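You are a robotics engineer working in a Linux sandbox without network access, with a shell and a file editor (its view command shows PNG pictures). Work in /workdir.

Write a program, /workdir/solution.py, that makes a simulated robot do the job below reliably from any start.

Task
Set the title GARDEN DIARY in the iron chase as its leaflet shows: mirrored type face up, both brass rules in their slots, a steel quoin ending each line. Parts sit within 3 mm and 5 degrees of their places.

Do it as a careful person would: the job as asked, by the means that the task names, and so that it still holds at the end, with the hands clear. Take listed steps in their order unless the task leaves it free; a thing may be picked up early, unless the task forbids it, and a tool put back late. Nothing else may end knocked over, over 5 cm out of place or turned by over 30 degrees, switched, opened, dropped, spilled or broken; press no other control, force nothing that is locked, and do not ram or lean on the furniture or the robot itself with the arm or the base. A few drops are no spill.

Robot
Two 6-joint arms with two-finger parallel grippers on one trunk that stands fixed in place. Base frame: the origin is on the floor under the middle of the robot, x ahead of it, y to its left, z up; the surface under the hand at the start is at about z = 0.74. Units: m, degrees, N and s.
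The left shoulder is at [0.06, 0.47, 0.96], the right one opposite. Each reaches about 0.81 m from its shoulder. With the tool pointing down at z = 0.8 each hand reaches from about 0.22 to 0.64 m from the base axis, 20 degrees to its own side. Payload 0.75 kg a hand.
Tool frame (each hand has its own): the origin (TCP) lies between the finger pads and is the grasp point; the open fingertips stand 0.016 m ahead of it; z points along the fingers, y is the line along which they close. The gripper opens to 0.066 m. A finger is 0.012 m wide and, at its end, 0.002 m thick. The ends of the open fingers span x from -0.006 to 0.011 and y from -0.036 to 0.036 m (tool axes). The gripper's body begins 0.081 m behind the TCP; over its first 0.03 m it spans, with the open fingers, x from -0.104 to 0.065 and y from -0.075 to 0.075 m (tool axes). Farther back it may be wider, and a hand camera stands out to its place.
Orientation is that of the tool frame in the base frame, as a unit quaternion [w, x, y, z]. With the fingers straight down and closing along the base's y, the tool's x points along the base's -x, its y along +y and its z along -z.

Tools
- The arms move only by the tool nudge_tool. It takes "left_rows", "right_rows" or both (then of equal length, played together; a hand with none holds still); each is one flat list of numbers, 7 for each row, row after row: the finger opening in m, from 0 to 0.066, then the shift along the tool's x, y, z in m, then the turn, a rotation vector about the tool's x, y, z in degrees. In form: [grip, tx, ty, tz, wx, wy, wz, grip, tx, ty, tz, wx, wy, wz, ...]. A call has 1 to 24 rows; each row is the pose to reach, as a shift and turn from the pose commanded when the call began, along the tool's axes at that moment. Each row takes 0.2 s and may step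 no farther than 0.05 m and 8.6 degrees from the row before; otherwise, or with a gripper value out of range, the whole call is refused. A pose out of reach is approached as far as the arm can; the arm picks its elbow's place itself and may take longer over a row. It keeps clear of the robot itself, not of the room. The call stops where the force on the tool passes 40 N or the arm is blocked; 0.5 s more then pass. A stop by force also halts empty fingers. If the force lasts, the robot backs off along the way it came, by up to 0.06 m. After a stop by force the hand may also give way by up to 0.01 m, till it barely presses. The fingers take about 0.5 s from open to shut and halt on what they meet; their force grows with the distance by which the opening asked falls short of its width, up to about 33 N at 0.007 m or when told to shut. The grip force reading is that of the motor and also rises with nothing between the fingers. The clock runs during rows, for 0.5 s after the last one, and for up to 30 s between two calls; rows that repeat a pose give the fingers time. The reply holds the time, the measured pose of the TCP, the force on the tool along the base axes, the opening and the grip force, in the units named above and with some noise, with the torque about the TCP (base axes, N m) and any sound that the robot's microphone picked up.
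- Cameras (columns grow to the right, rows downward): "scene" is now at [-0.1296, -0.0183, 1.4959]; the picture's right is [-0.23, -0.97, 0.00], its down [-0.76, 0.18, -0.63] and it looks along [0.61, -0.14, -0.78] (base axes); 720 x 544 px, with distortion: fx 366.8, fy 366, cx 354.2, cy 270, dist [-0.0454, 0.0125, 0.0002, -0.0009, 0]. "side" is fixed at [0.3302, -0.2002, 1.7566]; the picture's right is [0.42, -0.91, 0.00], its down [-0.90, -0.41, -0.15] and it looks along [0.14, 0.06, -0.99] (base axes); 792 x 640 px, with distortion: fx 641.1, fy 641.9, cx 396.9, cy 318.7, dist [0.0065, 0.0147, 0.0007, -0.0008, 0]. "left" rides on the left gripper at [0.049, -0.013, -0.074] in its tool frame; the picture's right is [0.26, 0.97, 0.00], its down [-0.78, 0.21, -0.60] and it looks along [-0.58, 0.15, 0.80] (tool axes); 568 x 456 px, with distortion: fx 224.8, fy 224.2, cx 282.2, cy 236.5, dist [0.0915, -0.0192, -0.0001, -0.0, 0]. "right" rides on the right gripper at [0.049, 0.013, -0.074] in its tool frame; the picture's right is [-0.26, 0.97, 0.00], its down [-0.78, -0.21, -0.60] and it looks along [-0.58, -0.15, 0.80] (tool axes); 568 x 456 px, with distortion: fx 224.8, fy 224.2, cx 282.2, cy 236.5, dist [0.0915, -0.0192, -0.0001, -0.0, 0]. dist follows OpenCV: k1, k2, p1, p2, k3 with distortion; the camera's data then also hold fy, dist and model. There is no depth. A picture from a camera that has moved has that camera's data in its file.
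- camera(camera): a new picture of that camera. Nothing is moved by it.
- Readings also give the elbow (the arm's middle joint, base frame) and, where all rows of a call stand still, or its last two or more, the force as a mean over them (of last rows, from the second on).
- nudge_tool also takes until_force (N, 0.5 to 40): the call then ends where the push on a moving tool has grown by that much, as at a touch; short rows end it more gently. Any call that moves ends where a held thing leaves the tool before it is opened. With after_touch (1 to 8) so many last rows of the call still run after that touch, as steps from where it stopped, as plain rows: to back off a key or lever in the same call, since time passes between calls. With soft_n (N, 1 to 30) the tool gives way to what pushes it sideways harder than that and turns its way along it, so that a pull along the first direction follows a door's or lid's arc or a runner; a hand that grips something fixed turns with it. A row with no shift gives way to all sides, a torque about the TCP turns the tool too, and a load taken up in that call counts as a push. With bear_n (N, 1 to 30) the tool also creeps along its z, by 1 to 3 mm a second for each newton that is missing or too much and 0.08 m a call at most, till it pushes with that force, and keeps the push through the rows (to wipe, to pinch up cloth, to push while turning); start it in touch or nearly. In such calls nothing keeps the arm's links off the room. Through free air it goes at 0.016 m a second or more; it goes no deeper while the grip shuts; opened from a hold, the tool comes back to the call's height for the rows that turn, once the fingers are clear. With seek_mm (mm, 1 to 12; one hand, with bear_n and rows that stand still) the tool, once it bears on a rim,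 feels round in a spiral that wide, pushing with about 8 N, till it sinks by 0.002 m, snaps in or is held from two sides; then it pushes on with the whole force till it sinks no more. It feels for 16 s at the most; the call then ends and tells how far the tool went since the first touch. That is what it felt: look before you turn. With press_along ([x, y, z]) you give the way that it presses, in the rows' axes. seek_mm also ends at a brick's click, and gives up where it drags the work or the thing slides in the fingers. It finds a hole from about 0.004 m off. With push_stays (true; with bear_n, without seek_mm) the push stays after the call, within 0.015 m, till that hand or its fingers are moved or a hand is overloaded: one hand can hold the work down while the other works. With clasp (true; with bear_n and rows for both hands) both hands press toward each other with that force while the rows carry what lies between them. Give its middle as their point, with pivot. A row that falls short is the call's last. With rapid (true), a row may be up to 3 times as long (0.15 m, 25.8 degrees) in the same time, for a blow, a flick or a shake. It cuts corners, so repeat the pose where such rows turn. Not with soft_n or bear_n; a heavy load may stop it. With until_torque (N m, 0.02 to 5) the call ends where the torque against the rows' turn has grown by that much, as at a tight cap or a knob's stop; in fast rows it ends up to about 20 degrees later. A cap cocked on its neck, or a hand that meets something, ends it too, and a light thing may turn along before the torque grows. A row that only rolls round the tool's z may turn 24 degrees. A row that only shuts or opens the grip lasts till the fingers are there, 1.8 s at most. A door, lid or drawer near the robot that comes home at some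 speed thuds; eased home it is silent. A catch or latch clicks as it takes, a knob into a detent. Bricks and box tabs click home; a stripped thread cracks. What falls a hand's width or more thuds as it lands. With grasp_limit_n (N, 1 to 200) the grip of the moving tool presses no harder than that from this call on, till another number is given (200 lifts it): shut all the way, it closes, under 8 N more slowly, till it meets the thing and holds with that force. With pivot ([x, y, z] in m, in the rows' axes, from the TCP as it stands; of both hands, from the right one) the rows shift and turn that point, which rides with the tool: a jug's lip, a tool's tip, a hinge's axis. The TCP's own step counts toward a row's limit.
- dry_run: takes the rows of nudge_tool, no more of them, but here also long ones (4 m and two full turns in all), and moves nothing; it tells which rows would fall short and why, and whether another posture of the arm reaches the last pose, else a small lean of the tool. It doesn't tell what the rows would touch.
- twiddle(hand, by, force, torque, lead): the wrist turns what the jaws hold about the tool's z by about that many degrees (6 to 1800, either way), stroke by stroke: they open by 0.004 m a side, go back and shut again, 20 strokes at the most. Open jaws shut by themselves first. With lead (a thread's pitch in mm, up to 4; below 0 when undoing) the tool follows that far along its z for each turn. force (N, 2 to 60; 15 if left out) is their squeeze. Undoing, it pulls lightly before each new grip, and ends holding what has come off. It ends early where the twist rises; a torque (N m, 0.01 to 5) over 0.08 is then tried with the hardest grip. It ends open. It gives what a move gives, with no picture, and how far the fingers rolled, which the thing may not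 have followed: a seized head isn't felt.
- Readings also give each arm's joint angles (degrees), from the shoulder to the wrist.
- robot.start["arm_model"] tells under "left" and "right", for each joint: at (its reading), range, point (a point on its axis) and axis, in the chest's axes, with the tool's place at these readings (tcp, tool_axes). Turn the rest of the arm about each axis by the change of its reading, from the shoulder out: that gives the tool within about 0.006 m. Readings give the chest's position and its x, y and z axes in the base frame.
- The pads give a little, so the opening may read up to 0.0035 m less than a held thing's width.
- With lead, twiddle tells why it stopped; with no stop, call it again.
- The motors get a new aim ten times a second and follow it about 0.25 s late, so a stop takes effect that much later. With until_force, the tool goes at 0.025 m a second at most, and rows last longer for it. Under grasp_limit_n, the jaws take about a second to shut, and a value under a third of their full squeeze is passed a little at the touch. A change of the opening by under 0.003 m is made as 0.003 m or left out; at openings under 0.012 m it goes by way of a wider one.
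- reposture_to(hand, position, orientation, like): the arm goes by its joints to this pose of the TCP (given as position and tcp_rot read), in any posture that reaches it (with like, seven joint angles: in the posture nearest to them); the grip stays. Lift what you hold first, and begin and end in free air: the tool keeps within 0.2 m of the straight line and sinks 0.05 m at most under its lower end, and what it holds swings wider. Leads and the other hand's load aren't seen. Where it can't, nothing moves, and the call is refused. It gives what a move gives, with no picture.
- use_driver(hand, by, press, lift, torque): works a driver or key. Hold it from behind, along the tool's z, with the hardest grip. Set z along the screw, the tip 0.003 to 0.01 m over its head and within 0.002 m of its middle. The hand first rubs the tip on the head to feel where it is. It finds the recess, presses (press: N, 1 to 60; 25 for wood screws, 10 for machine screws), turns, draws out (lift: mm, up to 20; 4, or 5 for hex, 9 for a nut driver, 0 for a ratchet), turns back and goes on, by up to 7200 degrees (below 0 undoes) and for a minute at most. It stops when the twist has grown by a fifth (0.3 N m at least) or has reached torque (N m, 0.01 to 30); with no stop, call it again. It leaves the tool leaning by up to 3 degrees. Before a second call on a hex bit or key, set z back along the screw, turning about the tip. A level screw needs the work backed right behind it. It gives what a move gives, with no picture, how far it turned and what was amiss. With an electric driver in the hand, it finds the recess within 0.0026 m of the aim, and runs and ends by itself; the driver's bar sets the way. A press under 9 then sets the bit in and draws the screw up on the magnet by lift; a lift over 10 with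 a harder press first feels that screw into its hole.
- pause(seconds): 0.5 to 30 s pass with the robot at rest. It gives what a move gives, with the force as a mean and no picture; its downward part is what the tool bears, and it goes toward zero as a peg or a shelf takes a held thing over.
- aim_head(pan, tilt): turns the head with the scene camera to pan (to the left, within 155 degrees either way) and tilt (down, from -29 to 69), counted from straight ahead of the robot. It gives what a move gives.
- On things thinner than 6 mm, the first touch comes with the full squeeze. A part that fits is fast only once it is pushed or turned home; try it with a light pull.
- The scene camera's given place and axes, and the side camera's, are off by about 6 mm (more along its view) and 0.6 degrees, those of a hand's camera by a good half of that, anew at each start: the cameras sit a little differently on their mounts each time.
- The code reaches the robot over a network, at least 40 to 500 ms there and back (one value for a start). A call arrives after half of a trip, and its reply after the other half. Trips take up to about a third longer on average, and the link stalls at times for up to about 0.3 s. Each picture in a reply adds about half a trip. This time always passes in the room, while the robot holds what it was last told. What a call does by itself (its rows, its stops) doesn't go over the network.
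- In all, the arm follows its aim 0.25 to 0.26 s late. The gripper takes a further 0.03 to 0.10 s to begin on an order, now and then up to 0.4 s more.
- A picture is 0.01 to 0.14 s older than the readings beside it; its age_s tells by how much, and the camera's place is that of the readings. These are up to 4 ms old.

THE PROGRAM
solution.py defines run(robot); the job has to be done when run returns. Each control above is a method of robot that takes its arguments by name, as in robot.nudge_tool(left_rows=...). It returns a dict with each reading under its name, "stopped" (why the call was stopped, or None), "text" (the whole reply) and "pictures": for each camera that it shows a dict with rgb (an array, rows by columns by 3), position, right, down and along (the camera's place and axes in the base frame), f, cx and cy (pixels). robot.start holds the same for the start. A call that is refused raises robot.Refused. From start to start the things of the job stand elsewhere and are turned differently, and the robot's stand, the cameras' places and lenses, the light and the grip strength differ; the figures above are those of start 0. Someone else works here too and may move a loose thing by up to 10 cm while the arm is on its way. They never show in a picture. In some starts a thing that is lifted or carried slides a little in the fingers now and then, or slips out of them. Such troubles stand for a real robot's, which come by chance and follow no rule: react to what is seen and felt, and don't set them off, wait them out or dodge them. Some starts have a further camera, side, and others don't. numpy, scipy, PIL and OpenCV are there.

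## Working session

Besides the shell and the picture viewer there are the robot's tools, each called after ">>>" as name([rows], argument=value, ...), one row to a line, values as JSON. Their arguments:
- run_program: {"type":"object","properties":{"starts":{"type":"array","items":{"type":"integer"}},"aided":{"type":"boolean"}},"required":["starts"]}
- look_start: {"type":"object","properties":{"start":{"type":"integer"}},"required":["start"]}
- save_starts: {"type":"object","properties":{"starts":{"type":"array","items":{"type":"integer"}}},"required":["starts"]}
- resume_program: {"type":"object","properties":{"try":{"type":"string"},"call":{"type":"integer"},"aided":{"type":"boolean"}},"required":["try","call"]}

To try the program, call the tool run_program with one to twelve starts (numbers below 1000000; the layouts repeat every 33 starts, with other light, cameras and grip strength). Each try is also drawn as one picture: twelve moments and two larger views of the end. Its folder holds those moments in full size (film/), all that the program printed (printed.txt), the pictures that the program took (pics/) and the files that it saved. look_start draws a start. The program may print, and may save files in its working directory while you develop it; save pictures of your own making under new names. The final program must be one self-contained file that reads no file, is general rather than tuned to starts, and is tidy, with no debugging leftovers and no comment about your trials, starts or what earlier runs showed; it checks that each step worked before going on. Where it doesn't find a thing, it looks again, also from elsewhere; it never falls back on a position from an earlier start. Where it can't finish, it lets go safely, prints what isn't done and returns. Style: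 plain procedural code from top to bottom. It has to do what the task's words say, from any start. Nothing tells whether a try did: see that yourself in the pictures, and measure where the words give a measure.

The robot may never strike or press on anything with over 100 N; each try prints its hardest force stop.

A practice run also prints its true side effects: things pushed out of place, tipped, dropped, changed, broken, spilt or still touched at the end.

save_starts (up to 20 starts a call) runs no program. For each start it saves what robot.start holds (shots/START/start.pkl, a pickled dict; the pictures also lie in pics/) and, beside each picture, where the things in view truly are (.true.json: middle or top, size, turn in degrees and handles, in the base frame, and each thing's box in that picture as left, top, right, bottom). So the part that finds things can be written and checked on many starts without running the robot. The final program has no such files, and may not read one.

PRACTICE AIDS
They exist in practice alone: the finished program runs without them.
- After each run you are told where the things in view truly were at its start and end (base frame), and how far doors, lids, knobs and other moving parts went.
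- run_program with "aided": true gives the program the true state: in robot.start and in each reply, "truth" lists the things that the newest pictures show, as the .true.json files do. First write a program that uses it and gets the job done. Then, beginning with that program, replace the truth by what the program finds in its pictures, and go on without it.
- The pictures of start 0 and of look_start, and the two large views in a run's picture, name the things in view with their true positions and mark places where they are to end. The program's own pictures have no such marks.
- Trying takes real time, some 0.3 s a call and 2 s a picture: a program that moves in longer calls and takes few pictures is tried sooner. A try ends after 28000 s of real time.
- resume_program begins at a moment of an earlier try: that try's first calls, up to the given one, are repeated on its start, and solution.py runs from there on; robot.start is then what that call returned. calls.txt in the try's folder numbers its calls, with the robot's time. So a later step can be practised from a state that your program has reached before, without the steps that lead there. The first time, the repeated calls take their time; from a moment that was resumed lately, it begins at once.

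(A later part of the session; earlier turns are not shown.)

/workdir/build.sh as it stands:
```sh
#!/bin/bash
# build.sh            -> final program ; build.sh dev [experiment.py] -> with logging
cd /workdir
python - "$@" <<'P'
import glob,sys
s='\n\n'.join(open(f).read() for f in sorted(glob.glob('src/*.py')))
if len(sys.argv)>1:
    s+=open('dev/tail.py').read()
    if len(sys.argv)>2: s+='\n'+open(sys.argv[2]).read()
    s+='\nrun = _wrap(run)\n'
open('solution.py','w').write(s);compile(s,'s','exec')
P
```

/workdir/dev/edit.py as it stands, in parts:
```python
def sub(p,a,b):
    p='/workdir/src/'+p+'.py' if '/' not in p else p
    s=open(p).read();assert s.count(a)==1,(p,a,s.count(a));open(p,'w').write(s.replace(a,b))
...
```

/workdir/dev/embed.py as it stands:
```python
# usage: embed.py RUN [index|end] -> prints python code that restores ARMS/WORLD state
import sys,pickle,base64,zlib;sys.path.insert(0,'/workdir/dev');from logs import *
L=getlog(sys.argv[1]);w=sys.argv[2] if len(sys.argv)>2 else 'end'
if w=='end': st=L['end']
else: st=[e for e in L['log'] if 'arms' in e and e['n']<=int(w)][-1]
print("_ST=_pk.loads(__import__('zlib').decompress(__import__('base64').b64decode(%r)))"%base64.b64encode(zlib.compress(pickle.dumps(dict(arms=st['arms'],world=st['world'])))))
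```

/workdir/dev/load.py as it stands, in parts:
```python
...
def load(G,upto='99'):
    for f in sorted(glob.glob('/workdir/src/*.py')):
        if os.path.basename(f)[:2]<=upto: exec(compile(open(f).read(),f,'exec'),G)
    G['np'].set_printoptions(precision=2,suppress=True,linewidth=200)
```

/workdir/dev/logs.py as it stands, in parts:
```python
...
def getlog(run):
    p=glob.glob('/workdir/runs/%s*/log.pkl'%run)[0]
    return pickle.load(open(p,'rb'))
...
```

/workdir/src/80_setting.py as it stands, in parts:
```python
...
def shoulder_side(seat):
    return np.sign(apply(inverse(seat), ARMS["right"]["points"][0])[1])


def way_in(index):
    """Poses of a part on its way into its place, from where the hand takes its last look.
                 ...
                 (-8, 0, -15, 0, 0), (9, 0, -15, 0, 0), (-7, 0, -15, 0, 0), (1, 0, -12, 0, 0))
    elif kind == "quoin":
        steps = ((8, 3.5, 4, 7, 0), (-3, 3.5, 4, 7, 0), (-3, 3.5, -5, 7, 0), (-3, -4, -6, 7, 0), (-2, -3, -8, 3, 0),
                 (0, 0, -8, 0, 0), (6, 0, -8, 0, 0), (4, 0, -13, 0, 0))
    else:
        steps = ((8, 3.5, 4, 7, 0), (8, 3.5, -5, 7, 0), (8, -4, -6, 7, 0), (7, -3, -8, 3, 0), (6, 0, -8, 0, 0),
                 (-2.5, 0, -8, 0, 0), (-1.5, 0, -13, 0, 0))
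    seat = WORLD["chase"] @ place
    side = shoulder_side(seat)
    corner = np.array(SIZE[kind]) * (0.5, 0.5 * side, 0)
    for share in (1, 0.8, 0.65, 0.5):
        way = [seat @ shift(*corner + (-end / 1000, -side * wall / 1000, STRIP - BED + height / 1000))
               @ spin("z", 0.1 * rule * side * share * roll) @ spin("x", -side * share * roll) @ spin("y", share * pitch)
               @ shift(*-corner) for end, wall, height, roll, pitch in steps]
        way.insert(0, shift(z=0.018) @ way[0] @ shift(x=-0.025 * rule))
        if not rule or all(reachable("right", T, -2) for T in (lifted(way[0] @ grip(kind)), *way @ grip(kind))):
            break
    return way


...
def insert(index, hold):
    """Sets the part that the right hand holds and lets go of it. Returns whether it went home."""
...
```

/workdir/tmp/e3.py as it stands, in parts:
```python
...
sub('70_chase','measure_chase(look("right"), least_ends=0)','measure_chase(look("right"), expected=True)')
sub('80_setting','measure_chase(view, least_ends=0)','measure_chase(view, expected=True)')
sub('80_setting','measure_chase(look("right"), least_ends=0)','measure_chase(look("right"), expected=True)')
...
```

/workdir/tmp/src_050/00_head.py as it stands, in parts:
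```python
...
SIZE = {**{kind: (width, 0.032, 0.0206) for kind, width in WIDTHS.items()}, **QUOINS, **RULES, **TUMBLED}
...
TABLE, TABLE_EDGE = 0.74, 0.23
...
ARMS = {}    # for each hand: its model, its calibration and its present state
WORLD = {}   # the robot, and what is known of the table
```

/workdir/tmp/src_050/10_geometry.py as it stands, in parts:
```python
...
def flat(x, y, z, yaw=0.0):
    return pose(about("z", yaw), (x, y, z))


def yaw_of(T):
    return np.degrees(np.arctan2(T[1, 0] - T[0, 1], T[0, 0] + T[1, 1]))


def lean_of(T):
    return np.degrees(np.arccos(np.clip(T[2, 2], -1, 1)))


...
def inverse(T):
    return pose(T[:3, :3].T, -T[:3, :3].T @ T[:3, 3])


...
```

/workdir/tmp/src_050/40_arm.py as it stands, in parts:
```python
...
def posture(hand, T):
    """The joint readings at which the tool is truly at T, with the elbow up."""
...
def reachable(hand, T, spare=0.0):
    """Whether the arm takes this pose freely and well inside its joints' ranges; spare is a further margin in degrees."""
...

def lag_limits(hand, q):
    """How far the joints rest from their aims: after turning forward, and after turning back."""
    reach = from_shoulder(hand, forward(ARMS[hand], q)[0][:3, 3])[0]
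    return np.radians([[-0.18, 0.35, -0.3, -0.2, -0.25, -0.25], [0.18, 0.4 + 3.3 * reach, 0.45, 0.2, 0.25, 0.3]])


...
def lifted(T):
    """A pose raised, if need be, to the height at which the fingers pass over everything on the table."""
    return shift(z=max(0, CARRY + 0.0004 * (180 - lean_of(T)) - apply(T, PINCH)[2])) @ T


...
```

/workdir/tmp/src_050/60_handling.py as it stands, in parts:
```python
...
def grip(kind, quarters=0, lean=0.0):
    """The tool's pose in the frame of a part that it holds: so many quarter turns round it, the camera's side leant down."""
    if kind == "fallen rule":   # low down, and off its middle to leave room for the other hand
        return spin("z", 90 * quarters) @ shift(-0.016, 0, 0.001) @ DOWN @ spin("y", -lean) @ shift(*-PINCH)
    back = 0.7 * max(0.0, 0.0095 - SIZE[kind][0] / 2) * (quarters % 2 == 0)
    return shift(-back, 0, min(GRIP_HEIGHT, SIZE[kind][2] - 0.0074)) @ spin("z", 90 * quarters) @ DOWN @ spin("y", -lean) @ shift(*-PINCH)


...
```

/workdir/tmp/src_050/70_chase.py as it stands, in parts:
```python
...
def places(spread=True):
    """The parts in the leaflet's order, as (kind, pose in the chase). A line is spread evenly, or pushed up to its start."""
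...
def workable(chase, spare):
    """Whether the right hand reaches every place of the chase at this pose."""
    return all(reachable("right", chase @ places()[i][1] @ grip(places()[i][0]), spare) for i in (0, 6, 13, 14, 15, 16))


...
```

```bash
cd /workdir && cat src/85_strays.py src/60_handling.py; cat tmp/both_body.py; cat dev/mkexp.sh
```

```text
# ---------------------------------------------------------------- a part that has slipped out over the chase and lies askew on it

def strangeness(view, xs, ys, z):
    """How unlike the chase and its set parts a picture looks on a level plane of the chase; nan where it can't tell."""
    view = dict(view, T=inverse(WORLD["chase"]) @ view["T"])
    colours, shown = overhead(view, xs, ys, z)
    eye = view["T"][:3, 3]
    directions = grid(xs, ys, z).reshape(-1, 3) - eye
    rough = cast(eye, directions, chase_model() + set_parts_model(), TABLE_COLOUR)[0].reshape(colours.shape)
    light, usual = np.log(colours + 20), np.zeros(colours.shape, np.float32)
    for colour in np.unique(rough[shown], axis=0):
        alike = (rough == colour).all(-1)
        usual[alike] = np.median(light[alike & shown], axis=0)
    miss = light - cv2.GaussianBlur(usual, (0, 0), 0.8)
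    miss = np.hypot(miss.mean(2), 5 * miss.std(2))
    miss[(rough[..., None, :] == BRASS).all(-1).any(-1)] = 0   # brass glares
    return np.where(shown, miss, np.nan)


def stray_on_chase(kind):
    """Looks at the chase from several sides. Returns points of its frame that cover a part lying on it, or None."""
    find_chase()
    xs, ys = (np.arange(-half - 0.08, half + 0.08, 0.001) for half in OUTER)
    middle, maps = WORLD["chase"][:3, 3], [np.zeros((len(ys), len(xs)))]
    for x, y, yaw in ((0.04, 0.04, 0), (0.04, -0.04, 60), (0, 0, 120), (-0.04, 0.04, -60), (-0.04, -0.04, -120), (0, 0, 0)):
        T = viewpoint("right", middle + [x, y, 0.02], from_shoulder("right", middle)[1] + yaw, 0, 0.24)
        if T is not None and travel("right", T, OPEN):
            view = look("right")
            if measure_chase(view, expected=True):
                maps.append(strangeness(view, xs, ys, 0.027))
    strange, points = median_filter(np.nanmedian(maps, axis=0), 9), grid(xs, ys, 0)
    on_chase, on_table = within(np.eye(4), OUTER, points, -0.005), apply(WORLD["chase"], points)
    for T, half in footprints() + [(tray, np.array(TRAY) / 2) for tray in WORLD["trays"].values()]:
        strange[within(T, half, on_table, 0.025) & ~on_chase] = 0
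    for T in (other["T"] for other in WORLD["missed"] if other["kind"] == "stray"):
        on_chase &= ~within(T, (0.012, 0.012), on_table)
    smooth = cv2.GaussianBlur(strange * on_chase, (0, 0), 4)
    peak = np.unravel_index(smooth.argmax(), smooth.shape)
    close_by = np.linalg.norm(points - points[peak], axis=2) < (0.15 if kind == "rule" else 0.028)
    patches = binary_closing(close_by & (strange > min(0.7 * smooth[peak], 0.55)), np.ones((15, 15)))
    patches = label(binary_opening(patches, np.ones((5, 5))))[0]
    return points[patches == patches[peak]] if smooth[peak] > 0.3 and patches[peak] else None


def highest_under(points):
    """The greatest height of the chase and its set parts at these points of its frame."""
    above = np.array([0, 0, 10.0])
    return above[2] * max(0, 1 - cast(above, points.reshape(-1, 3) - above, chase_model() + set_parts_model(), TABLE_COLOUR)[1].min())


def stray_grasps(kind, points):
    """Grasps of a thing on the chase, as (pose of the tool, grip, opening); the deep ones across its narrow side first.

    A rule that shows along an empty slot has dropped into it, and is gripped as if it were set."""
    x, y = np.linalg.eigh(np.cov(points[:, :2].T))[1][:, -1]
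    slots = [place for index, (other, place) in enumerate(places()) if kind == other == "rule" and index not in WORLD["set"]]
    choices = [(0, WORLD["chase"] @ slot @ grip(kind), grip(kind), SIZE[kind][1] + 0.011)
               for slot in slots if within(slot, (0.085, 0.012), points).mean() > 0.9]
    for yaw in np.degrees(np.arctan2(y, x)) + np.arange(0, 360, 15):
        low, high = np.percentile(points @ about("z", yaw), (2, 98), axis=0)
        thing, (length, half, _) = spin("z", yaw) @ shift(*(low + high) / 2), (high - low) / 2
        alongs = np.linspace(-1, 1, 13) * (length - 0.005) if kind == "rule" else [0]
        for along, room in itertools.product(alongs, (0.008, 0.018)) if half < OPEN / 2 - 0.004 else ():
            hold, opening = shift(along) @ grip(kind), min(2 * (max(half, 0.015 * (kind != "rule")) + room), OPEN)
            paths = np.outer((1, -1), np.linspace(0.7 * half, opening / 2 + 0.009, 10)).ravel()
            depth = max(highest_under(apply(thing, grid(along + np.array([-0.009, 0, 0.009]), paths, 0))), 0.009) + 0.003
            choices.append((max(depth, STRIP) + 1.2 * half + 0.25 * abs(along) - 0.3 * room,
                            WORLD["chase"] @ shift(z=depth - GRIP_HEIGHT) @ thing @ hold, hold, opening))
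    return (choice[1:] for choice in sorted(choices, key=lambda choice: choice[0]) if reachable("right", choice[1]))


def clear_chase(kind):
    """Tries to lift a part of this kind that lies askew on the chase onto the table. Returns whether one was seen there."""
    points, ceiling, blocked = stray_on_chase(kind), np.inf, []
    if points is None:
        return False
    for T, hold, opening in stray_grasps(kind, points):
        if T[2, 3] > ceiling or any(apart(T, other) < 0.02 and abs(wrap(yaw_of(inverse(other) @ T), 180)) < 40 for other in blocked):
            continue
        lowered = travel("right", shift(z=0.045) @ T, opening) and move("right", shift(z=0.02) @ T, stride=0.01)
        if not (lowered and settle("right", T, 0.003)):
            blocked.append(T)
            continue
        shut_on("right", kind, hold)
        if laden("right"):
            put_down("right", kind, hold)
            return True
        move("right", shift(z=0.045) @ T, stride=0.01)
        ceiling = T[2, 3] - 0.004   # the fingers have met over it
    WORLD["missed"].append(dict(kind="stray", T=WORLD["chase"] @ shift(*points.mean(0))))
    return True


def look_for_missing(kind, hand):
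    """If fewer parts of a kind are known than are still to be set, looks for them round a hand and then on the chase."""
    near = tool_pose(hand)[:3, 3]
    for _ in range(4):
        search(kind, unset(kind), near, 0.25)
        if len(known(kind)) >= unset(kind) or not within(WORLD["chase"], OUTER, near, 0.12) or not clear_chase(kind):
            return
        near = tool_pose("right")[:3, 3]
# ---------------------------------------------------------------- taking parts up and putting them down

def grip(kind, quarters=0, lean=0.0):
    """The tool's pose in the frame of a part that it holds: so many quarter turns round it, the camera's side leant down."""
    if kind == "fallen rule":   # low down, and off its middle to leave room for the other hand
        return spin("z", 90 * quarters) @ shift(-0.016, 0, 0.001) @ DOWN @ spin("y", -lean) @ shift(*-PINCH)
    back = 0.7 * max(0.0, 0.0095 - SIZE[kind][0] / 2) * (quarters % 2 == 0)
    return shift(-back, 0, min(GRIP_HEIGHT, SIZE[kind][2] - 0.0074)) @ spin("z", 90 * quarters) @ DOWN @ spin("y", -lean) @ shift(*-PINCH)


def width_held(kind, hold):
    return np.abs(hold[:3, 1]) @ SIZE[kind]


def outline(half, spacing=0.006):
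    """Points round a rectangle of the given half sizes."""
    corners = np.array([[1, 1, 0], [-1, 1, 0], [-1, -1, 0], [1, -1, 0]]) * [*half[:2], 0]
    return np.vstack([np.linspace(a, b, int(np.linalg.norm(b - a) / spacing) + 2) for a, b in zip(corners, np.roll(corners, 1, 0))])


def clearance(points, T, half):
    """The least distance of points from a rectangle, seen from above; negative if one lies inside."""
    beyond = np.abs((points[:, :2] - T[:2, 3]) @ T[:2, :2]) - np.asarray(half)[:2]
    return np.min(np.linalg.norm(np.maximum(beyond, 0), axis=1) + np.minimum(beyond.max(1), 0), initial=1.0)


def footprints(*but):
    """The loose parts as rectangles."""
    return [(part["T"], np.array(SIZE[part["kind"]]) / 2) for part in WORLD["loose"] if not any(part is other for other in but)]


def hand_room(T, opening, things):
    """How far the open fingers and the camera at the pose T stay from rectangles that are as high as type."""
    edges = np.vstack([np.linspace(FINGER_END[a], FINGER_END[b], 6) for a, b in ((1, 0), (3, 4), (1, 3))])
    points = apply(T, np.vstack([CAMERA_BROW, *(finger_points(edges, side, opening) for side in (-1, 1))]))
    points = points[points[:, 2] < TABLE + 0.034]
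    return min((clearance(points, *rectangle) for rectangle in things), default=1.0)


def room_beside(parts, T, opening):
    return hand_room(T, opening, footprints(*parts) + [(WORLD["chase"], OUTER)])


def easiest_grasp(parts, ignoring=()):
    """The easiest way for either hand to take one of these parts, or None.

    The plain grasp is the one in which parts are set. Others come in leant or askew, and the jaws turn the part straight."""
    ways = [(-100, "right", number, 0, 0, 0, 1) for number in range(len(parts))]
    for number, part in enumerate(parts):
        short = part["kind"] not in RULES
        ways += [(abs(lean) + 2.5 * abs(skew) + 8 * (quarters % 2) - 20 * spare + 35 * (hand == "left"),
                  hand, number, quarters, lean, skew, spare)
                 for hand in HANDS for quarters in range(0, 4, 2 - short) for lean in (0, 10, -10, 20, -20, 30, -30, 40, 45)
                 for skew in (0, 12, -12, 24, -24)[:1 + 4 * short] for spare in (1, -1.5) if lean >= 0 or part["kind"] != "fallen rule"]
    for cost, hand, number, quarters, lean, skew, spare in sorted(ways):
        part = parts[number]
        hold = grip(part["kind"], quarters, lean)
        T = part["T"] @ spin("z", skew) @ hold
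        if reachable(hand, T, spare) and reachable(hand, lifted(T), spare):
            span = width_held(part["kind"], spin("z", skew) @ hold)
            for opening in (span + 0.018, span + 0.011):
                if room_beside([part, *ignoring], T, opening) > 0.003:
                    return dict(hand=hand, part=part, hold=hold, T=T, opening=opening, plain=cost == -100)
    return None


def take(hand, part, T, hold):
    """Lowers the open hand round a part and shuts it. Returns the grip as it truly is, or None if the hand stays empty."""
    opening = ARMS[hand]["opening"]
    T = shift(z=max(0, ground_at(T[:3, 3])[0] - 0.001 - apply(T, PINCH)[2])) @ T
    if not (move(hand, shift(z=0.024) @ T) and settle(hand, T, 0.002)):
        return None
    truly = inverse(T @ inverse(hold)) @ tool_pose(hand)
    if not shut_on(hand, part["kind"], hold):
        move(hand, opening=opening)
        return None
    forget(part)
    return centred(truly, hold)


def pick(grasp):
    """Takes a part after a last look at it; if it is not there as known, notes what is. Returns the grip, or None."""
    hand, part, hold, T, opening = (grasp[key] for key in ("hand", "part", "hold", "T", "opening"))
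    kind, from_part = part["kind"], inverse(part["T"]) @ T
    for rise in np.array([1, 2]) * HOVER + HOVER * (kind in RULES):
        hover = shift(*0.025 * (kind in RULES) * T[:2, 0], rise) @ T
        if not travel(hand, hover if reachable(hand, hover) else shift(z=HOVER) @ T, opening):
            return None
        view = look(hand)
        if seen := [(other, view["T"] @ fit["T"]) for other, fit in parts_in(view, kinds_with(family(kind)), near=part)]:
            break
    else:
        WORLD["missed"].append(part)
    fresh = note_part(*seen[0]) if seen else None
    forget(part)
    if fresh is None or fresh["kind"] != kind:
        note_parts_in(view, family(kind))
        return None
    T = fresh["T"] @ from_part
    if abs(wrap(yaw_of(fresh["T"]) - yaw_of(part["T"]))) > 10 or not reachable(hand, T, -2) or room_beside([fresh], T, opening) < 0.001:
        return None
    return take(hand, fresh, T, hold)


def centred(truly, hold):
    """A grip once the jaws have shut: they leave the part its errors along and round the line between them only."""
    miss = twist(inverse(hold) @ truly)
    return hold @ untwist(miss * [1, 0, 1, 0, 1, 0])


def laden(hand):
    return ARMS[hand]["opening"] == 0 and ARMS[hand]["gap"] > 0.004


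def holds(hand, kind, hold):
    return -0.0045 < ARMS[hand]["gap"] - width_held(kind, hold) < 0.002


def shut_on(hand, kind, hold):
    """Shuts the fingers. Returns whether they hold the part."""
    move(hand, opening=0)
    ARMS[hand]["load"] = kind, hold
    return holds(hand, kind, hold)


def free_spot(hand, kind, hold, takings, shunned):
    """A pose on the bare table where a hand can put a part down and the right hand can take it in one of these grips, or None."""
    half = np.array(SIZE[kind][:2]) / 2 + (0, 0.016)
    things = footprints() + [(WORLD["chase"], OUTER)] + [(tray, np.array(TRAY) / 2) for tray in WORLD["trays"].values()]
    things += [(T, (0.02, 0.02)) for T in shunned]
    for taking in takings:
        spots = []
        for x, y, yaw in itertools.product(np.arange(0.26, 0.46, 0.015), np.arange(-0.45, 0.2, 0.015), range(-180, 180, 30)):
            T = flat(x, y, TABLE, yaw)
            reaches = [from_shoulder(h, apply(T @ g, (0, 0, -0.2)))[0] for h, g in ((hand, hold), ("right", taking))]
            if max(reaches) < 0.58:
                points = apply(T, outline(half, 0.015))
                room = min(points[:, 0].min() - TABLE_EDGE, *(clearance(points, *thing) for thing in things))
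                spots.append((max(*reaches, 0.5) - 3 * min(room, 0.025) + 1e-5 * abs(yaw), room, x, y, yaw))
        for _, room, x, y, yaw in sorted(spots):
            T = flat(x, y, TABLE, yaw)
            if (room > 0.006 and reachable(hand, shift(-0.008) @ T @ hold, 2) and reachable("right", shift(-0.008) @ T @ taking, 4)
                    and all(room_beside([], T @ way, width_held(kind, way) + 0.016) > 0.005 for way in (hold, taking))):
                return T
    return None


def put_down(hand, kind, hold, takings=()):
    """Stands a held part on a free spot of the table and lets go of it there. Returns it, or None if it has slipped out.

    Unless other grips are named, the right hand is to take it next, as nearly in the plain grip as there is room for."""
    takings = takings or [grip(kind, 0, lean) for lean in (0, 10, 20, 30) if lean == 0 or hand == "left"]
    tried = []
    while laden(hand):
        spot = free_spot(hand, kind, hold, takings, tried) if len(tried) < 5 else None
        if spot is None:
            raise Trouble("there is no free spot on the table")
        tried.append(spot)
        T = spot @ hold
        lowered = travel(hand, shift(z=0.03) @ T) and laden(hand) and move(hand, shift(z=-0.006) @ T, stride=0.008)
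        if lowered and laden(hand) and tool_pose(hand)[2, 3] < T[2, 3] + 0.009:
            here = tool_pose(hand)
            move(hand, here, opening=ARMS[hand]["gap"] + 0.017)
            move(hand, lifted(here), stride=0.02)
            return note_part(kind, upright(here @ inverse(hold)))
    return None
def run(robot):
    ARMS.update(_ST['arms']); WORLD.update(_ST['world']); WORLD.update(robot=robot)
    try:
        for index in (13, 14):
            for n in range(_TIMES):
                set_part(index)
                if n < _TIMES - 1: take_out(index)
    except Trouble as t: print('TROUBLE', t)
    clear_hands()
#!/bin/bash
# mkexp.sh RUN CALL BODY [extra line] : dev build that resumes with the logged state
cd /workdir; (python dev/embed.py $1 $2; echo "_N0=$2"; echo "$4"; cat $3) > tmp/exp.py; ./build.sh dev tmp/exp.py
```

```bash
cd /workdir && export OPENBLAS_NUM_THREADS=1 && python - <<'P'
import sys;sys.path.insert(0,'dev')
from edit import *
sub('80_setting','''    side = shoulder_side(seat)
    corner = np.array(SIZE[kind]) * (0.5, 0.5 * side, 0)
    for share in (1, 0.8, 0.65, 0.5):
        way =''','''    near = shoulder_side(seat)
    for side, share in ((near, 1), (near, 0.8), (near, 0.65), (near, 0.5), (-near, 1), (near, 0.4)):
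        corner = np.array(SIZE[kind]) * (0.5, 0.5 * side, 0)
        way =''')
sub('80_setting','''all(reachable("right", T, -2) for T in (lifted(way[0] @ grip(kind)), *way @ grip(kind))):''','''passable("right", [lifted(way[0] @ grip(kind)), *way @ grip(kind)]):''')
sub('40_arm','''def lag_limits(hand, q):''','''def passable(hand, poses):
    """Whether the arm takes these poses one after the other without having to unwind its wrist."""
    return all(reachable(hand, T, -2) for T in poses) and np.ptp([posture(hand, T)[5] for T in poses]) < np.pi


def lag_limits(hand, q):''')
P
sed -n 18,52p src/80_setting.py
cat > tmp/w4.py <<'P'
import sys;sys.path.insert(0,'/workdir/dev');from load import *;load(globals(),'99');from logs import *
import collections,time
st=getlog('051_start441')['end'];ARMS.update(st['arms']);WORLD.update(st['world']);WORLD['wall']=-0.6
rng=np.random.default_rng(0);n=0;c=collections.Counter();t=time.time();worst=[];other=[]
while n<200:
    C=flat(rng.uniform(.33,.52),rng.uniform(-.26,-.04),TABLE,rng.choice([0,90,180,-90])+rng.uniform(-27,27))
    if not workable(C,1): continue
    n+=1;WORLD['chase']=C
    for i in (13,14):
        W=way_in(i);seat=C@places()[i][1]
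        sgn=np.sign((inverse(seat)@W[1])[1,2])*shoulder_side(seat)
        c[(round(lean_of(W[1])),sgn)]+=1
        q=np.degrees([posture('right',T@grip('rule')) for T in W])
        worst.append((np.abs(np.diff(q[1:],axis=0)).max(),np.abs(q[:,5]).max(),q[:,4].min(),q[:,1].max(),yaw_of(C)))
    for i in (0,6,7,12,15,16):
        W=way_in(i);k=places()[i][0]
        q=np.degrees([posture('right',T@grip(k)) for T in W])
        other.append((np.abs(np.diff(q,axis=0)).max(),np.abs(q[:,5]).max(),q[:,4].min(),q[:,1].max(),yaw_of(C),i))
w=np.array(worst);print(c,(time.time()-t)/300);print(w.max(0),w.min(0));print(w[w[:,1]>174].round(),w[w[:,0]>60].round())
w=np.array(other);print(w.max(0),w.min(0));print(w[w[:,1]>174].round(),w[w[:,0]>60].round())
P
python tmp/w4.py
```

```text
def way_in(index):
    """Poses of a part on its way into its place, from where the hand takes its last look.

    Tilted, one edge dips in and finds the wall, then the part finds its end. A step gives that edge's distance from
    the end and from the wall, its height over the strips (mm), roll and pitch. Where a distance is negative the arm
    gives way, so each step also works a few millimetres off. A rule pivots between the fingertips, so it comes in
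    as steeply as the wrist allows, turned so that its end is first at the wall, and is rubbed home to and fro."""
    kind, place = places(spread=False)[index]
    rule = kind == "rule"
    if rule:
        steps = ((10, 7, 3, 20, 12), (10, 6, -2, 20, 12), (10, -5, -8, 20, 12), (10, -3, -10, 10, 12), (10, -1, -14, 0, 11),
                 (-8, -1, -12, 0, 7), (-8, -2, -10, 0, 0), (12, -2, -10, 0, 0), (-10, -2, -10, 0, 0),
                 (-8, 0, -15, 0, 0), (9, 0, -15, 0, 0), (-7, 0, -15, 0, 0), (1, 0, -12, 0, 0))
    elif kind == "quoin":
        steps = ((8, 3.5, 4, 7, 0), (-3, 3.5, 4, 7, 0), (-3, 3.5, -5, 7, 0), (-3, -4, -6, 7, 0), (-2, -3, -8, 3, 0),
                 (0, 0, -8, 0, 0), (6, 0, -8, 0, 0), (4, 0, -13, 0, 0))
    else:
        steps = ((8, 3.5, 4, 7, 0), (8, 3.5, -5, 7, 0), (8, -4, -6, 7, 0), (7, -3, -8, 3, 0), (6, 0, -8, 0, 0),
                 (-2.5, 0, -8, 0, 0), (-1.5, 0, -13, 0, 0))
    seat = WORLD["chase"] @ place
    near = shoulder_side(seat)
    for side, share in ((near, 1), (near, 0.8), (near, 0.65), (near, 0.5), (-near, 1), (near, 0.4)):
        corner = np.array(SIZE[kind]) * (0.5, 0.5 * side, 0)
        way = [seat @ shift(*corner + (-end / 1000, -side * wall / 1000, STRIP - BED + height / 1000))
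               @ spin("z", 0.1 * rule * side * share * roll) @ spin("x", -side * share * roll) @ spin("y", share * pitch)
               @ shift(*-corner) for end, wall, height, roll, pitch in steps]
        way.insert(0, shift(z=0.018) @ way[0] @ shift(x=-0.025 * rule))
        if not rule or passable("right", [lifted(way[0] @ grip(kind)), *way @ grip(kind)]):
            break
    return way


def let_go(kind):
Counter({(23, np.float64(1.0)): 299, (19, np.float64(1.0)): 40, (15, np.float64(1.0)): 33, (12, np.float64(1.0)): 15, (23, np.float64(-1.0)): 13}) 0.09882037957509358
[ 38.37 174.92  64.02  67.56 178.71] [   7.46    7.84   15.08   20.32 -178.63]
[[  15.  175.   32.   36. -100.]
 [   8.  175.   45.   43. -168.]
 [  20.  174.   27.   36. -110.]
 [  12.  175.   31.   29. -101.]] []
[ 10.27 176.77  73.81  66.18 178.71  16.  ] [   3.95    6.21   24.69   16.26 -178.63    0.  ]
[[  10.  174.   30.   16. -161.    0.]
 [  10.  175.   30.   17. -112.    6.]
 [  10.  175.   32.   19. -112.    7.]
 [   7.  177.   43.   30. -112.   12.]
 [   6.  177.   44.   33. -112.   16.]] []
```

```bash
cd /workdir && export OPENBLAS_NUM_THREADS=1 && dev/mkexp.sh 051_start440 350 tmp/both_body.py '_TIMES=2' && ls -d runs/* tries/* 2>/dev/null | tail -5; ls | head -40; cat tmp/ri.py; cat dev/sum.py
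```

```text
runs/055_start441
runs/056_start441
runs/057_start441
runs/058_start432
runs/059_start441
build.sh
dev
pics
runs
shots
solution.py
src
start0
tmp
# each rule insertion stroke: where the hand thinks the rule is at the end, and what the check saw
import sys;sys.path.insert(0,'/workdir/dev');from load import *;load(globals(),'99');from logs import *
for r in sorted(x for a in sys.argv[1:] for x in glob.glob('/workdir/runs/%s*'%a)):
    r=os.path.basename(r);L=getlog(r)['log'];idx=None;out=[];C=None;last=None
    for e in L:
        if e['k']=='in' and e['name']=='insert': idx,hold=e['a'][0],e['a'][1]
        if e['k']=='out' and e.get('chase') is not None: C=e['chase']
        if e['k']=='move' and idx in (13,14) and len(e["targets"]) in (9,12):
            T=inverse(C@places()[idx][1])@e['T']@inverse(hold);t=twist(T)
            out.append('[%d@%d u%.1f z%.1f p%.1f r%.0f]'%(idx,e['n'],t[0]*1e3,t[2]*1e3,np.degrees(t[4]),from_shoulder.__call__ and np.hypot(*(e['T'][:2,3]-[0.06,-0.47]))*100));last=idx
        if e['k']=='out' and e['name']=='insert': idx=None
        if e['k']=='out' and e['name']=='measure_seat' and e['a'][1]==last:
            if e['r'] is None: out.append('None')
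            else:
                t=twist(inverse(places()[last][1])@e['r']);out.append('seen u%.1f z%.1f p%.1f;'%(t[0]*1e3,t[2]*1e3,np.degrees(t[4])))
        if e['k']=='out' and e['name']=='check_seat': last=None
    print(r[:3],r[9:],'yaw%4.0f'%yaw_of(C),' '.join(out))
# sum.py RUN... : one-line-per-event summary of anything that was not nominal
import sys;sys.path.insert(0,'/workdir/dev');from load import *;load(globals(),'99');from logs import *
np.set_printoptions(precision=1)
def tw(T): return twist(T)*np.repeat([1000,180/np.pi],3)
for r in sorted(x for a in sys.argv[1:] for x in glob.glob('/workdir/runs/%s*'%a)):
    r=os.path.basename(r);L=getlog(r)['log'];out=[];idx=None;tries=0;views=0
    for e in L:
        k,n=e['k'],e['n']
        if k=='call' and e['r'].get('stopped'): out.append('%d STOP(%s)'%(n,e['r']['stopped'].split(': ')[1][:22]))
        if k=='call' and 'short by' in e['text']: out.append('%d short'%n)
        if k=='view': views+=1
        if k=='in' and e['name']=='search': v0=views
        if k=='in' and e['name']=='insert': idx=e['a'][0];tries=0
        if k=='move' and e['kw'].get('stride')==0.002: tries+=1
        if k!='out': continue
        nm=e['name']
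        if nm=='insert' and (tries!=1 or not e['r']): out.append('%d ins%d x%d %s'%(n,idx,tries,e['r']))
        if nm=='search' and views>v0: out.append('%d search %s %dv'%(n,e['a'][0],views-v0))
        if nm=='pick' and e['r'] is None: out.append('%d nopick %s'%(n,e['a'][0]['part']['kind']))
        if nm=='settle' and not e['r']: out.append('%d unsettled'%n)
        if nm=='measure_seat' and (e['r'] is None or not seated(e['a'][1],e['r'])): out.append('%d seat%d %s'%(n,e['a'][1],None if e['r'] is None else tw(inverse(places()[e['a'][1]][1])@e['r'])))
        if nm=='find_chase': out.append('%d fc(%.0f,%.0f)'%(n,*e['chase'][:2,3]*1000))
        if nm=='mend': out.append('%d mend%d'%(n,e['a'][0]))
        if nm=='roll_over': out.append('%d roll_over'%n)
        if nm=='hand_over': out.append('%d hand_over %s'%(n,e['r'] and e['r'][0]))
    print(r,'; '.join(out))
```

>>> resume_program(try="051_start440", call=350)

```text
start 440: the program ran to its end; ended at 1180 s after 142 calls; force stops 0; side effects: none; picture: runs/060_start440/film.png
truly, at the start (base frame, m): iron chase middle [0.386, -0.103, 0.748], turned -169.0 degrees; letter g type middle [0.509, 0.141, 0.756], turned -97.0 degrees; letter a type middle [0.457, -0.291, 0.756], turned -85.0 degrees; letter r type middle [0.575, 0.085, 0.756], turned -99.0 degrees; letter d type middle [0.534, -0.332, 0.756], turned -74.0 degrees; letter e type middle [0.443, 0.198, 0.756], turned -88.0 degrees; letter n type middle [0.4, -0.357, 0.756], turned -81.0 degrees; leaf ornament middle [0.41, -0.41, 0.756], turned -86.0 degrees; letter d type middle [0.439, 0.09, 0.756], turned -92.0 degrees; letter i type middle [0.524, -0.279, 0.756], turned -75.0 degrees; letter a type middle [0.511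, 0.195, 0.756], turned -90.0 degrees; letter r type middle [0.477, -0.398, 0.756], turned -81.0 degrees; letter y type middle [0.441, 0.144, 0.756], turned -92.0 degrees; leaf ornament middle [0.467, -0.344, 0.756], turned -81.0 degrees; brass rule middle [0.507, -0.443, 0.756], turned 10.0 degrees; steel quoin middle [0.507, 0.088, 0.755], turned -96.0 degrees
truly, at the end (base frame, m): iron chase middle [0.385, -0.104, 0.748], turned -169.0 degrees; letter g type middle [0.322, -0.144, 0.758], turned -169.0 degrees; letter a type middle [0.347, -0.139, 0.758], turned -169.0 degrees; letter r type middle [0.388, -0.075, 0.758], turned -169.0 degrees; letter d type middle [0.392, -0.13, 0.758], turned -169.0 degrees; letter e type middle [0.412, -0.126, 0.758], turned -169.0 degrees; letter n type middle [0.435, -0.122, 0.758], turned -169.0 degrees; leaf ornament middle [0.308, -0.091, 0.758], turned -169.0 degrees; letter d type middle [0.327, -0.087, 0.758], turned -169.0 degrees; letter i type middle [0.345, -0.084, 0.758], turned -169.0 degrees; letter a type middle [0.365, -0.08, 0.758], turned -169.0 degrees; letter r type middle [0.371, -0.134, 0.758], turned -169.0 degrees; letter y type middle [0.409, -0.071, 0.758], turned -169.0 degrees; leaf ornament middle [0.429, -0.067, 0.758], turned -169.0 degrees; brass rule middle [0.398, -0.165, 0.758], turned 11.0 degrees; steel quoin middle [0.507, 0.087, 0.755], turned -96.0 degrees
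calls 492 pics 18 real 288 cpu 11
```

```bash
cd /workdir && export OPENBLAS_NUM_THREADS=1 && python tmp/ri.py 060; python dev/sum.py 060; cat runs/060*/printed.txt | tail -5; dev/mkexp.sh 051_start441 355 tmp/both_body.py '_TIMES=2'; sed -i 's/for index in (13, 14):/for index in (14,):/; s/_TIMES=2/_TIMES=3/' solution.py; tail -12 solution.py
```

```text
060 440 yaw-169 [13@378 u2.9 z-1.7 p-0.6 r45] seen u-0.5 z-1.7 p0.8; [13@409 u0.0 z-2.0 p-0.0 r45] seen u-0.5 z-2.7 p0.9; [14@443 u0.7 z-1.9 p-0.4 r53] seen u0.0 z-3.1 p0.2; [14@485 u0.2 z-2.7 p0.1 r53] seen u-0.2 z-3.4 p0.0;
060_start440 470 unsettled; 476 unsettled
calls 492 pics 18 real 288 cpu 11
_TIMES=3
def run(robot):
    ARMS.update(_ST['arms']); WORLD.update(_ST['world']); WORLD.update(robot=robot)
    try:
        for index in (14,):
            for n in range(_TIMES):
                set_part(index)
                if n < _TIMES - 1: take_out(index)
    except Trouble as t: print('TROUBLE', t)
    clear_hands()

run = _wrap(run)
```

```bash
cd /workdir && export OPENBLAS_NUM_THREADS=1 && python dev/tr.py 060_start440 462 487 m | cut -c1-220
```

```text
462   mv r 0 [ 306 -406  752] err [0. 0. 0.] [0. 0. 0.] gap 7.6
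462 < pick (4.0,0.0,29.1|0.0 ln179.8)
462 < fetch (4.0,0.0,29.1|0.0 ln179.8)
462 > insert 14 (4.0,0.0,29.1|0.0 ln179.8)
465   mv r 5 [408 -40 813] err [-2.1 -1.9 -3.5] [-0.4  0.3  0.5] gap 7.6
466 VIEW right
466 < held [0. 0. 0. 0. 0. 0.]
466 < chase True (388.9,-105.1,743.1|-169.3 ln0.5)
467   mv r 7 [383 -43 790] err [-2.   0.2 -1.9] [-0.2  0.2  0.2] gap 7.6
468   mv r 7 [383 -43 790] err [ 2.6 -3.1 -2.4] [-0.3 -0.  -0.6] gap 7.6
469   mv r 7 [383 -43 790] err [-3.4  0.7 -0.1] [-0.1 -0.1  0.6] gap 7.6
470   mv r 7 [383 -43 790] err [3.2 0.2 0.1] [ 0.1 -0.  -0.3] gap 7.6
470 < settle False
471   mv r 5 [407 -39 813] err [ 1.7 -1.  -1.2] [0.1 0.1 0.1] gap 7.6
472 VIEW right
472 < held [0. 0. 0. 0. 0. 0.]
472 < chase True (389.1,-105.3,743.3|-169.3 ln0.2)
473   mv r 7 [383 -43 790] err [-3.8  1.2 -1.1] [-0.2  0.2  0.3] gap 7.6
474   mv r 7 [383 -43 790] err [ 1.8 -0.8  1. ] [ 0.2  0.  -0.3] gap 7.6
475   mv r 7 [383 -43 790] err [-2.1 -1.  -2.2] [-0.2  0.1  0.3] gap 7.6
476   mv r 7 [383 -43 790] err [0.7 2.  2.3] [ 0.1 -0.1 -0.1] gap 7.6
476 < settle False
477   mv r 5 [407 -40 813] err [ 1.1 -1.1  0. ] [-0.   0.1 -0.6] gap 7.6
478 VIEW right
478 < held [0. 0. 0. 0. 0. 0.]
478 < chase True (389.0,-105.3,743.3|-169.4 ln0.5)
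479   mv r 7 [383 -43 790] err [-1.9  1.3 -0.6] [ 0.  -0.   0.3] gap 7.6
480   mv r 7 [383 -43 790] err [ 1.  -1.4  0.6] [ 0.1 -0.3 -0.2] gap 7.6
481   mv r 7 [383 -43 790] err [-0.2  0.   0.3] [0.  0.  0.2] gap 7.6
481 < settle True
485   mv r 12 [378 -44 760] err [-1.2 -0.4 -0.4] [-0.  -0.1  0.1] gap 7.6
486   mv r 1 [377 -44 760] err [2.8 1.3 2.5] [ 0.1  0.  -0.3] gap 17.6
487   mv r 1 [377 -44 800] err [2.2 1.  2.3] [ 0.2 -0.  -0.1] gap 17.6
487 < insert True
```

>>> resume_program(try="051_start441", call=355)

```text
start 441: the program ran to its end; ended at 1080 s after 115 calls; force stops 0; side effects: none; picture: runs/061_start441/film.png
truly, at the start (base frame, m): iron chase middle [0.579, -0.147, 0.748], turned 160.0 degrees; letter g type middle [0.516, 0.113, 0.756], turned -109.0 degrees; letter a type middle [0.534, -0.342, 0.756], turned -101.0 degrees; letter r type middle [0.569, 0.045, 0.756], turned -111.0 degrees; letter d type middle [0.597, -0.401, 0.756], turned -89.0 degrees; letter e type middle [0.463, 0.182, 0.756], turned -100.0 degrees; letter n type middle [0.462, -0.39, 0.756], turned -96.0 degrees; leaf ornament middle [0.457, -0.444, 0.756], turned -101.0 degrees; letter d type middle [0.437, 0.077, 0.756], turned -104.0 degrees; letter i type middle [0.602, -0.347, 0.756], turned -90.0 degrees; letter a type middle [0.529, 0.166, 0.756], turned -102.0 degrees; letter r type middle [0.525, -0.449, 0.756], turned -96.0 degrees; letter y type middle [0.45, 0.13, 0.756], turned -104.0 degrees; leaf ornament middle [0.53, -0.395, 0.756], turned -96.0 degrees; brass rule middle [0.543, -0.501, 0.756], turned -5.0 degrees; steel quoin middle [0.503, 0.061, 0.755], turned -108.0 degrees
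truly, at the end (base frame, m): iron chase middle [0.429, -0.176, 0.748], turned 156.0 degrees; letter g type middle [0.354, -0.173, 0.758], turned 156.0 degrees; letter a type middle [0.378, -0.183, 0.758], turned 156.0 degrees; letter r type middle [0.448, -0.154, 0.758], turned 156.0 degrees; letter d type middle [0.42, -0.201, 0.758], turned 156.0 degrees; letter e type middle [0.439, -0.209, 0.758], turned 156.0 degrees; letter n type middle [0.46, -0.219, 0.758], turned 156.0 degrees; leaf ornament middle [0.373, -0.121, 0.758], turned 156.0 degrees; letter d type middle [0.391, -0.129, 0.758], turned 156.0 degrees; letter i type middle [0.408, -0.136, 0.758], turned 156.0 degrees; letter a type middle [0.426, -0.145, 0.758], turned 156.0 degrees; letter r type middle [0.4, -0.193, 0.758], turned 156.0 degrees; letter y type middle [0.467, -0.162, 0.758], turned 156.0 degrees; leaf ornament middle [0.485, -0.17, 0.758], turned 156.0 degrees; brass rule middle [0.404, -0.233, 0.758], turned 156.0 degrees; steel quoin middle [0.503, 0.061, 0.755], turned -108.0 degrees
calls 470 pics 19 real 209 cpu 10
```

```bash
cd /workdir && export OPENBLAS_NUM_THREADS=1 && python tmp/ri.py 061; python dev/sum.py 061; python dev/tr.py 061_start441 400 470 | cut -c1-170 | grep -v "^.* mv" | head -70
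```

```text
061 441 yaw 157 [14@396 u-0.5 z-1.8 p0.2 r53] seen u-0.7 z-2.8 p0.5; [14@429 u0.5 z-1.5 p-0.2 r53] seen u-0.5 z-3.0 p0.7; [14@463 u-0.2 z-2.4 p-0.1 r53] seen u-0.8 z-2.6 p0.3;
061_start441 364 unsettled; 364 nopick rule; 385 fc(431,-176); 419 fc(431,-176); 453 fc(431,-176)
400 VIEW right
400 < chase True (431.0,-175.0,742.3|156.4 ln0.6)
400 < measure_seat (-0.7,-62.5,3.2|-0.0 ln0.5)
400 < check_seat True
400 < set_part None
402 VIEW right
402 < chase True (431.5,-175.1,743.4|156.3 ln0.3)
404 < settle True
405 < grip_again (3.8,0.0,28.3|0.0 ln179.9)
405 > put_down right rule
409 < put_down rule(352.8,-344.5,740.0|59.5 ln0.0)
409 > search rule 1
409 < search None
409 > set_part 14
409 > fetch rule
409 > search rule 1
409 < search None
409 > pick right rule(352.8,-344.5,740.0|59.5 ln0.0) ln0 plain
411 VIEW right
413 < settle True
414 < pick (3.9,0.0,29.3|0.0 ln179.9)
414 < fetch (3.9,0.0,29.3|0.0 ln179.9)
414 > insert 14 (3.9,0.0,29.3|0.0 ln179.9)
416 VIEW right
416 < held [0. 0. 0. 0. 0. 0.]
416 < chase False (431.5,-175.1,743.4|156.3 ln0.3)
419 VIEW right
419 < chase True (431.1,-176.3,743.4|156.3 ln0.4)
419 < chase True (431.1,-176.3,743.4|156.3 ln0.4)
419 < find_chase None
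422 VIEW right
422 < held [0. 0. 0. 0. 0. 0.]
422 < chase True (431.5,-176.0,744.1|156.7 ln0.3)
425 < settle True
431 < insert True
433 VIEW right
433 < chase True (431.0,-175.4,742.4|156.5 ln0.5)
433 < measure_seat (-0.5,-62.7,3.0|-0.2 ln0.7)
433 < check_seat True
433 < set_part None
435 VIEW right
435 < chase True (430.8,-174.9,743.3|156.3 ln0.3)
437 < settle True
438 < grip_again (4.0,0.0,29.0|0.0 ln179.9)
438 > put_down right rule
442 < put_down rule(351.1,-344.8,740.0|60.1 ln0.0)
442 > search rule 1
442 < search None
442 > set_part 14
442 > fetch rule
442 > search rule 1
442 < search None
442 > pick right rule(351.1,-344.8,740.0|60.1 ln0.0) ln0 plain
444 VIEW right
447 < settle True
448 < pick (3.5,0.0,29.5|0.0 ln180.0)
448 < fetch (3.5,0.0,29.5|0.0 ln180.0)
448 > insert 14 (3.5,0.0,29.5|0.0 ln180.0)
450 VIEW right
450 < held [0. 0. 0. 0. 0. 0.]
450 < chase False (430.8,-174.9,743.3|156.3 ln0.3)
453 VIEW right
453 < chase True (431.1,-176.4,743.2|156.4 ln0.4)
453 < chase True (431.1,-176.4,743.2|156.4 ln0.4)
453 < find_chase None
456 VIEW right
456 < held [0. 0. 0. 0. 0. 0.]
456 < chase True (431.0,-175.4,743.8|156.5 ln0.2)
459 < settle True
465 < insert True
```

```bash
cd /workdir && export OPENBLAS_NUM_THREADS=1 && python dev/tr.py 061_start441 355 385 m | cut -c1-170 | head -60
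```

```text
355 > set_part 14
355 > fetch rule
355 > search rule 1
355 < search None
355 > pick left rule(566.1,214.1,744.0|-13.6 ln0.0) ln0
357   mv r 5 [ 356 -380  864] err [ 1.  -0.5 -0.7] [-0.2 -0.  -0.2] gap 65.9
358   mv l 5 [542 220 827] err [0.8 0.2 0.7] [ 0.2  0.1 -0.5] gap 25.9
359 VIEW left
360   mv l 1 [565 214 782] err [-1.1 -1.2  0.9] [-0.2 -0.  -0.1] gap 25.9
361   mv l 7 [565 214 758] err [-1.  -1.3 -2.1] [-0.1  0.1 -0.1] gap 25.9
362   mv l 7 [565 214 758] err [-2.2 -0.2 -3.1] [0.1 0.5 0.2] gap 25.9
363   mv l 7 [565 214 758] err [-1.2  2.3 -1.3] [ 0.3  0.5 -0.2] gap 25.9
364   mv l 7 [565 214 758] err [ 0.1 -5.1  2.7] [-0.4 -0.6 -0.2] gap 25.9
364 < settle False
364 < pick None
364 > search rule 1
364 < search None
364 > search rule 1
364 < search None
364 > pick left rule(564.5,213.6,744.4|-13.6 ln1.0) ln1
365   mv l 5 [540 220 828] err [0.9 0.9 0.7] [-0.  -0.3  0.3] gap 25.9
366 VIEW left
367   mv l 1 [565 214 782] err [0.2 1.4 0.6] [0.  0.  0.3] gap 25.9
368   mv l 7 [565 214 758] err [ 0.8 -0.1  1.3] [ 0.1  0.  -0.2] gap 25.9
368 < settle True
369   mv l 0 [566 214 759] err [0. 0. 0.] [0. 0. 0.] gap 7.5
369 < pick (4.8,0.0,30.1|0.0 ln180.0)
369 > put_down left rule
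371   mv l 5 [275   1 784] err [ 1.7 -2.2 -2.2] [ 0.5 -0.4  0.1] gap 7.5
372   mv l 1 [275   1 748] err [ 3.3 -0.1  7.8] [-0.3 -0.2 -0. ] gap 7.5
373   mv l 1 [278   1 756] err [-2.3  3.8 -7.2] [0.6 0.6 0.1] gap 24.5
374   mv l 1 [278   1 808] err [-0.1  0.8  1.6] [-0.5  0.   0.2] gap 24.5
374 < put_down rule(278.3,-0.2,740.0|90.0 ln0.0)
374 > search rule 1
374 < search None
374 > search rule 1
374 < search None
374 > pick right rule(278.3,-0.2,740.0|90.0 ln0.0) ln0 plain
375   mv l 5 [336 300 904] err [-0.   4.7  0.3] [-0.1  0.   0. ] gap 24.5
376   mv r 5 [278 -25 823] err [-2.6 -2.3 -1.3] [-0.4  0.3  0.3] gap 25.9
377 VIEW right
378   mv r 1 [275  -1 779] err [ 1.1  0.4 -1.3] [ 0.1  0.1 -0.3] gap 25.9
379   mv r 7 [275  -1 755] err [ 0.7  0.9 -0.6] [-0.1 -0.2 -0.2] gap 25.9
379 < settle True
380   mv r 0 [276   0 754] err [0. 0. 0.] [0. 0. 0.] gap 7.5
380 < pick (4.9,0.0,28.2|0.0 ln179.9)
380 < fetch (4.9,0.0,28.2|0.0 ln179.9)
380 > insert 14 (4.9,0.0,28.2|0.0 ln179.9)
381   mv r 5 [ 483 -131  811] err [-0.5 -2.  -2.1] [-0.3  0.3 -0. ] gap 7.5
382 VIEW right
382 < held [-0.  0. -0.  0.  0.  0.]
382 < chase False (431.4,-175.0,742.3|156.5 ln0.4)
384   mv r 5 [ 462 -161  874] err [-0.4  0.5 -1.5] [ 0.1  0.5 -0. ] gap 7.5
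385 VIEW right
385 < chase True (431.4,-175.9,743.1|156.3 ln0.4)
385 < chase True (431.4,-175.9,743.1|156.3 ln0.4)
385 < find_chase None
```

```bash
cd /workdir && export OPENBLAS_NUM_THREADS=1 && ./build.sh && cp solution.py tmp/final_062.py && rm -rf tmp/src_062 && cp -r src tmp/src_062 && wc -l solution.py && python -m pyflakes solution.py 2>&1 | head; awk 'length>140' solution.py | wc -l
```

```text
1777 solution.py
python3.13: No module named pyflakes
0
```

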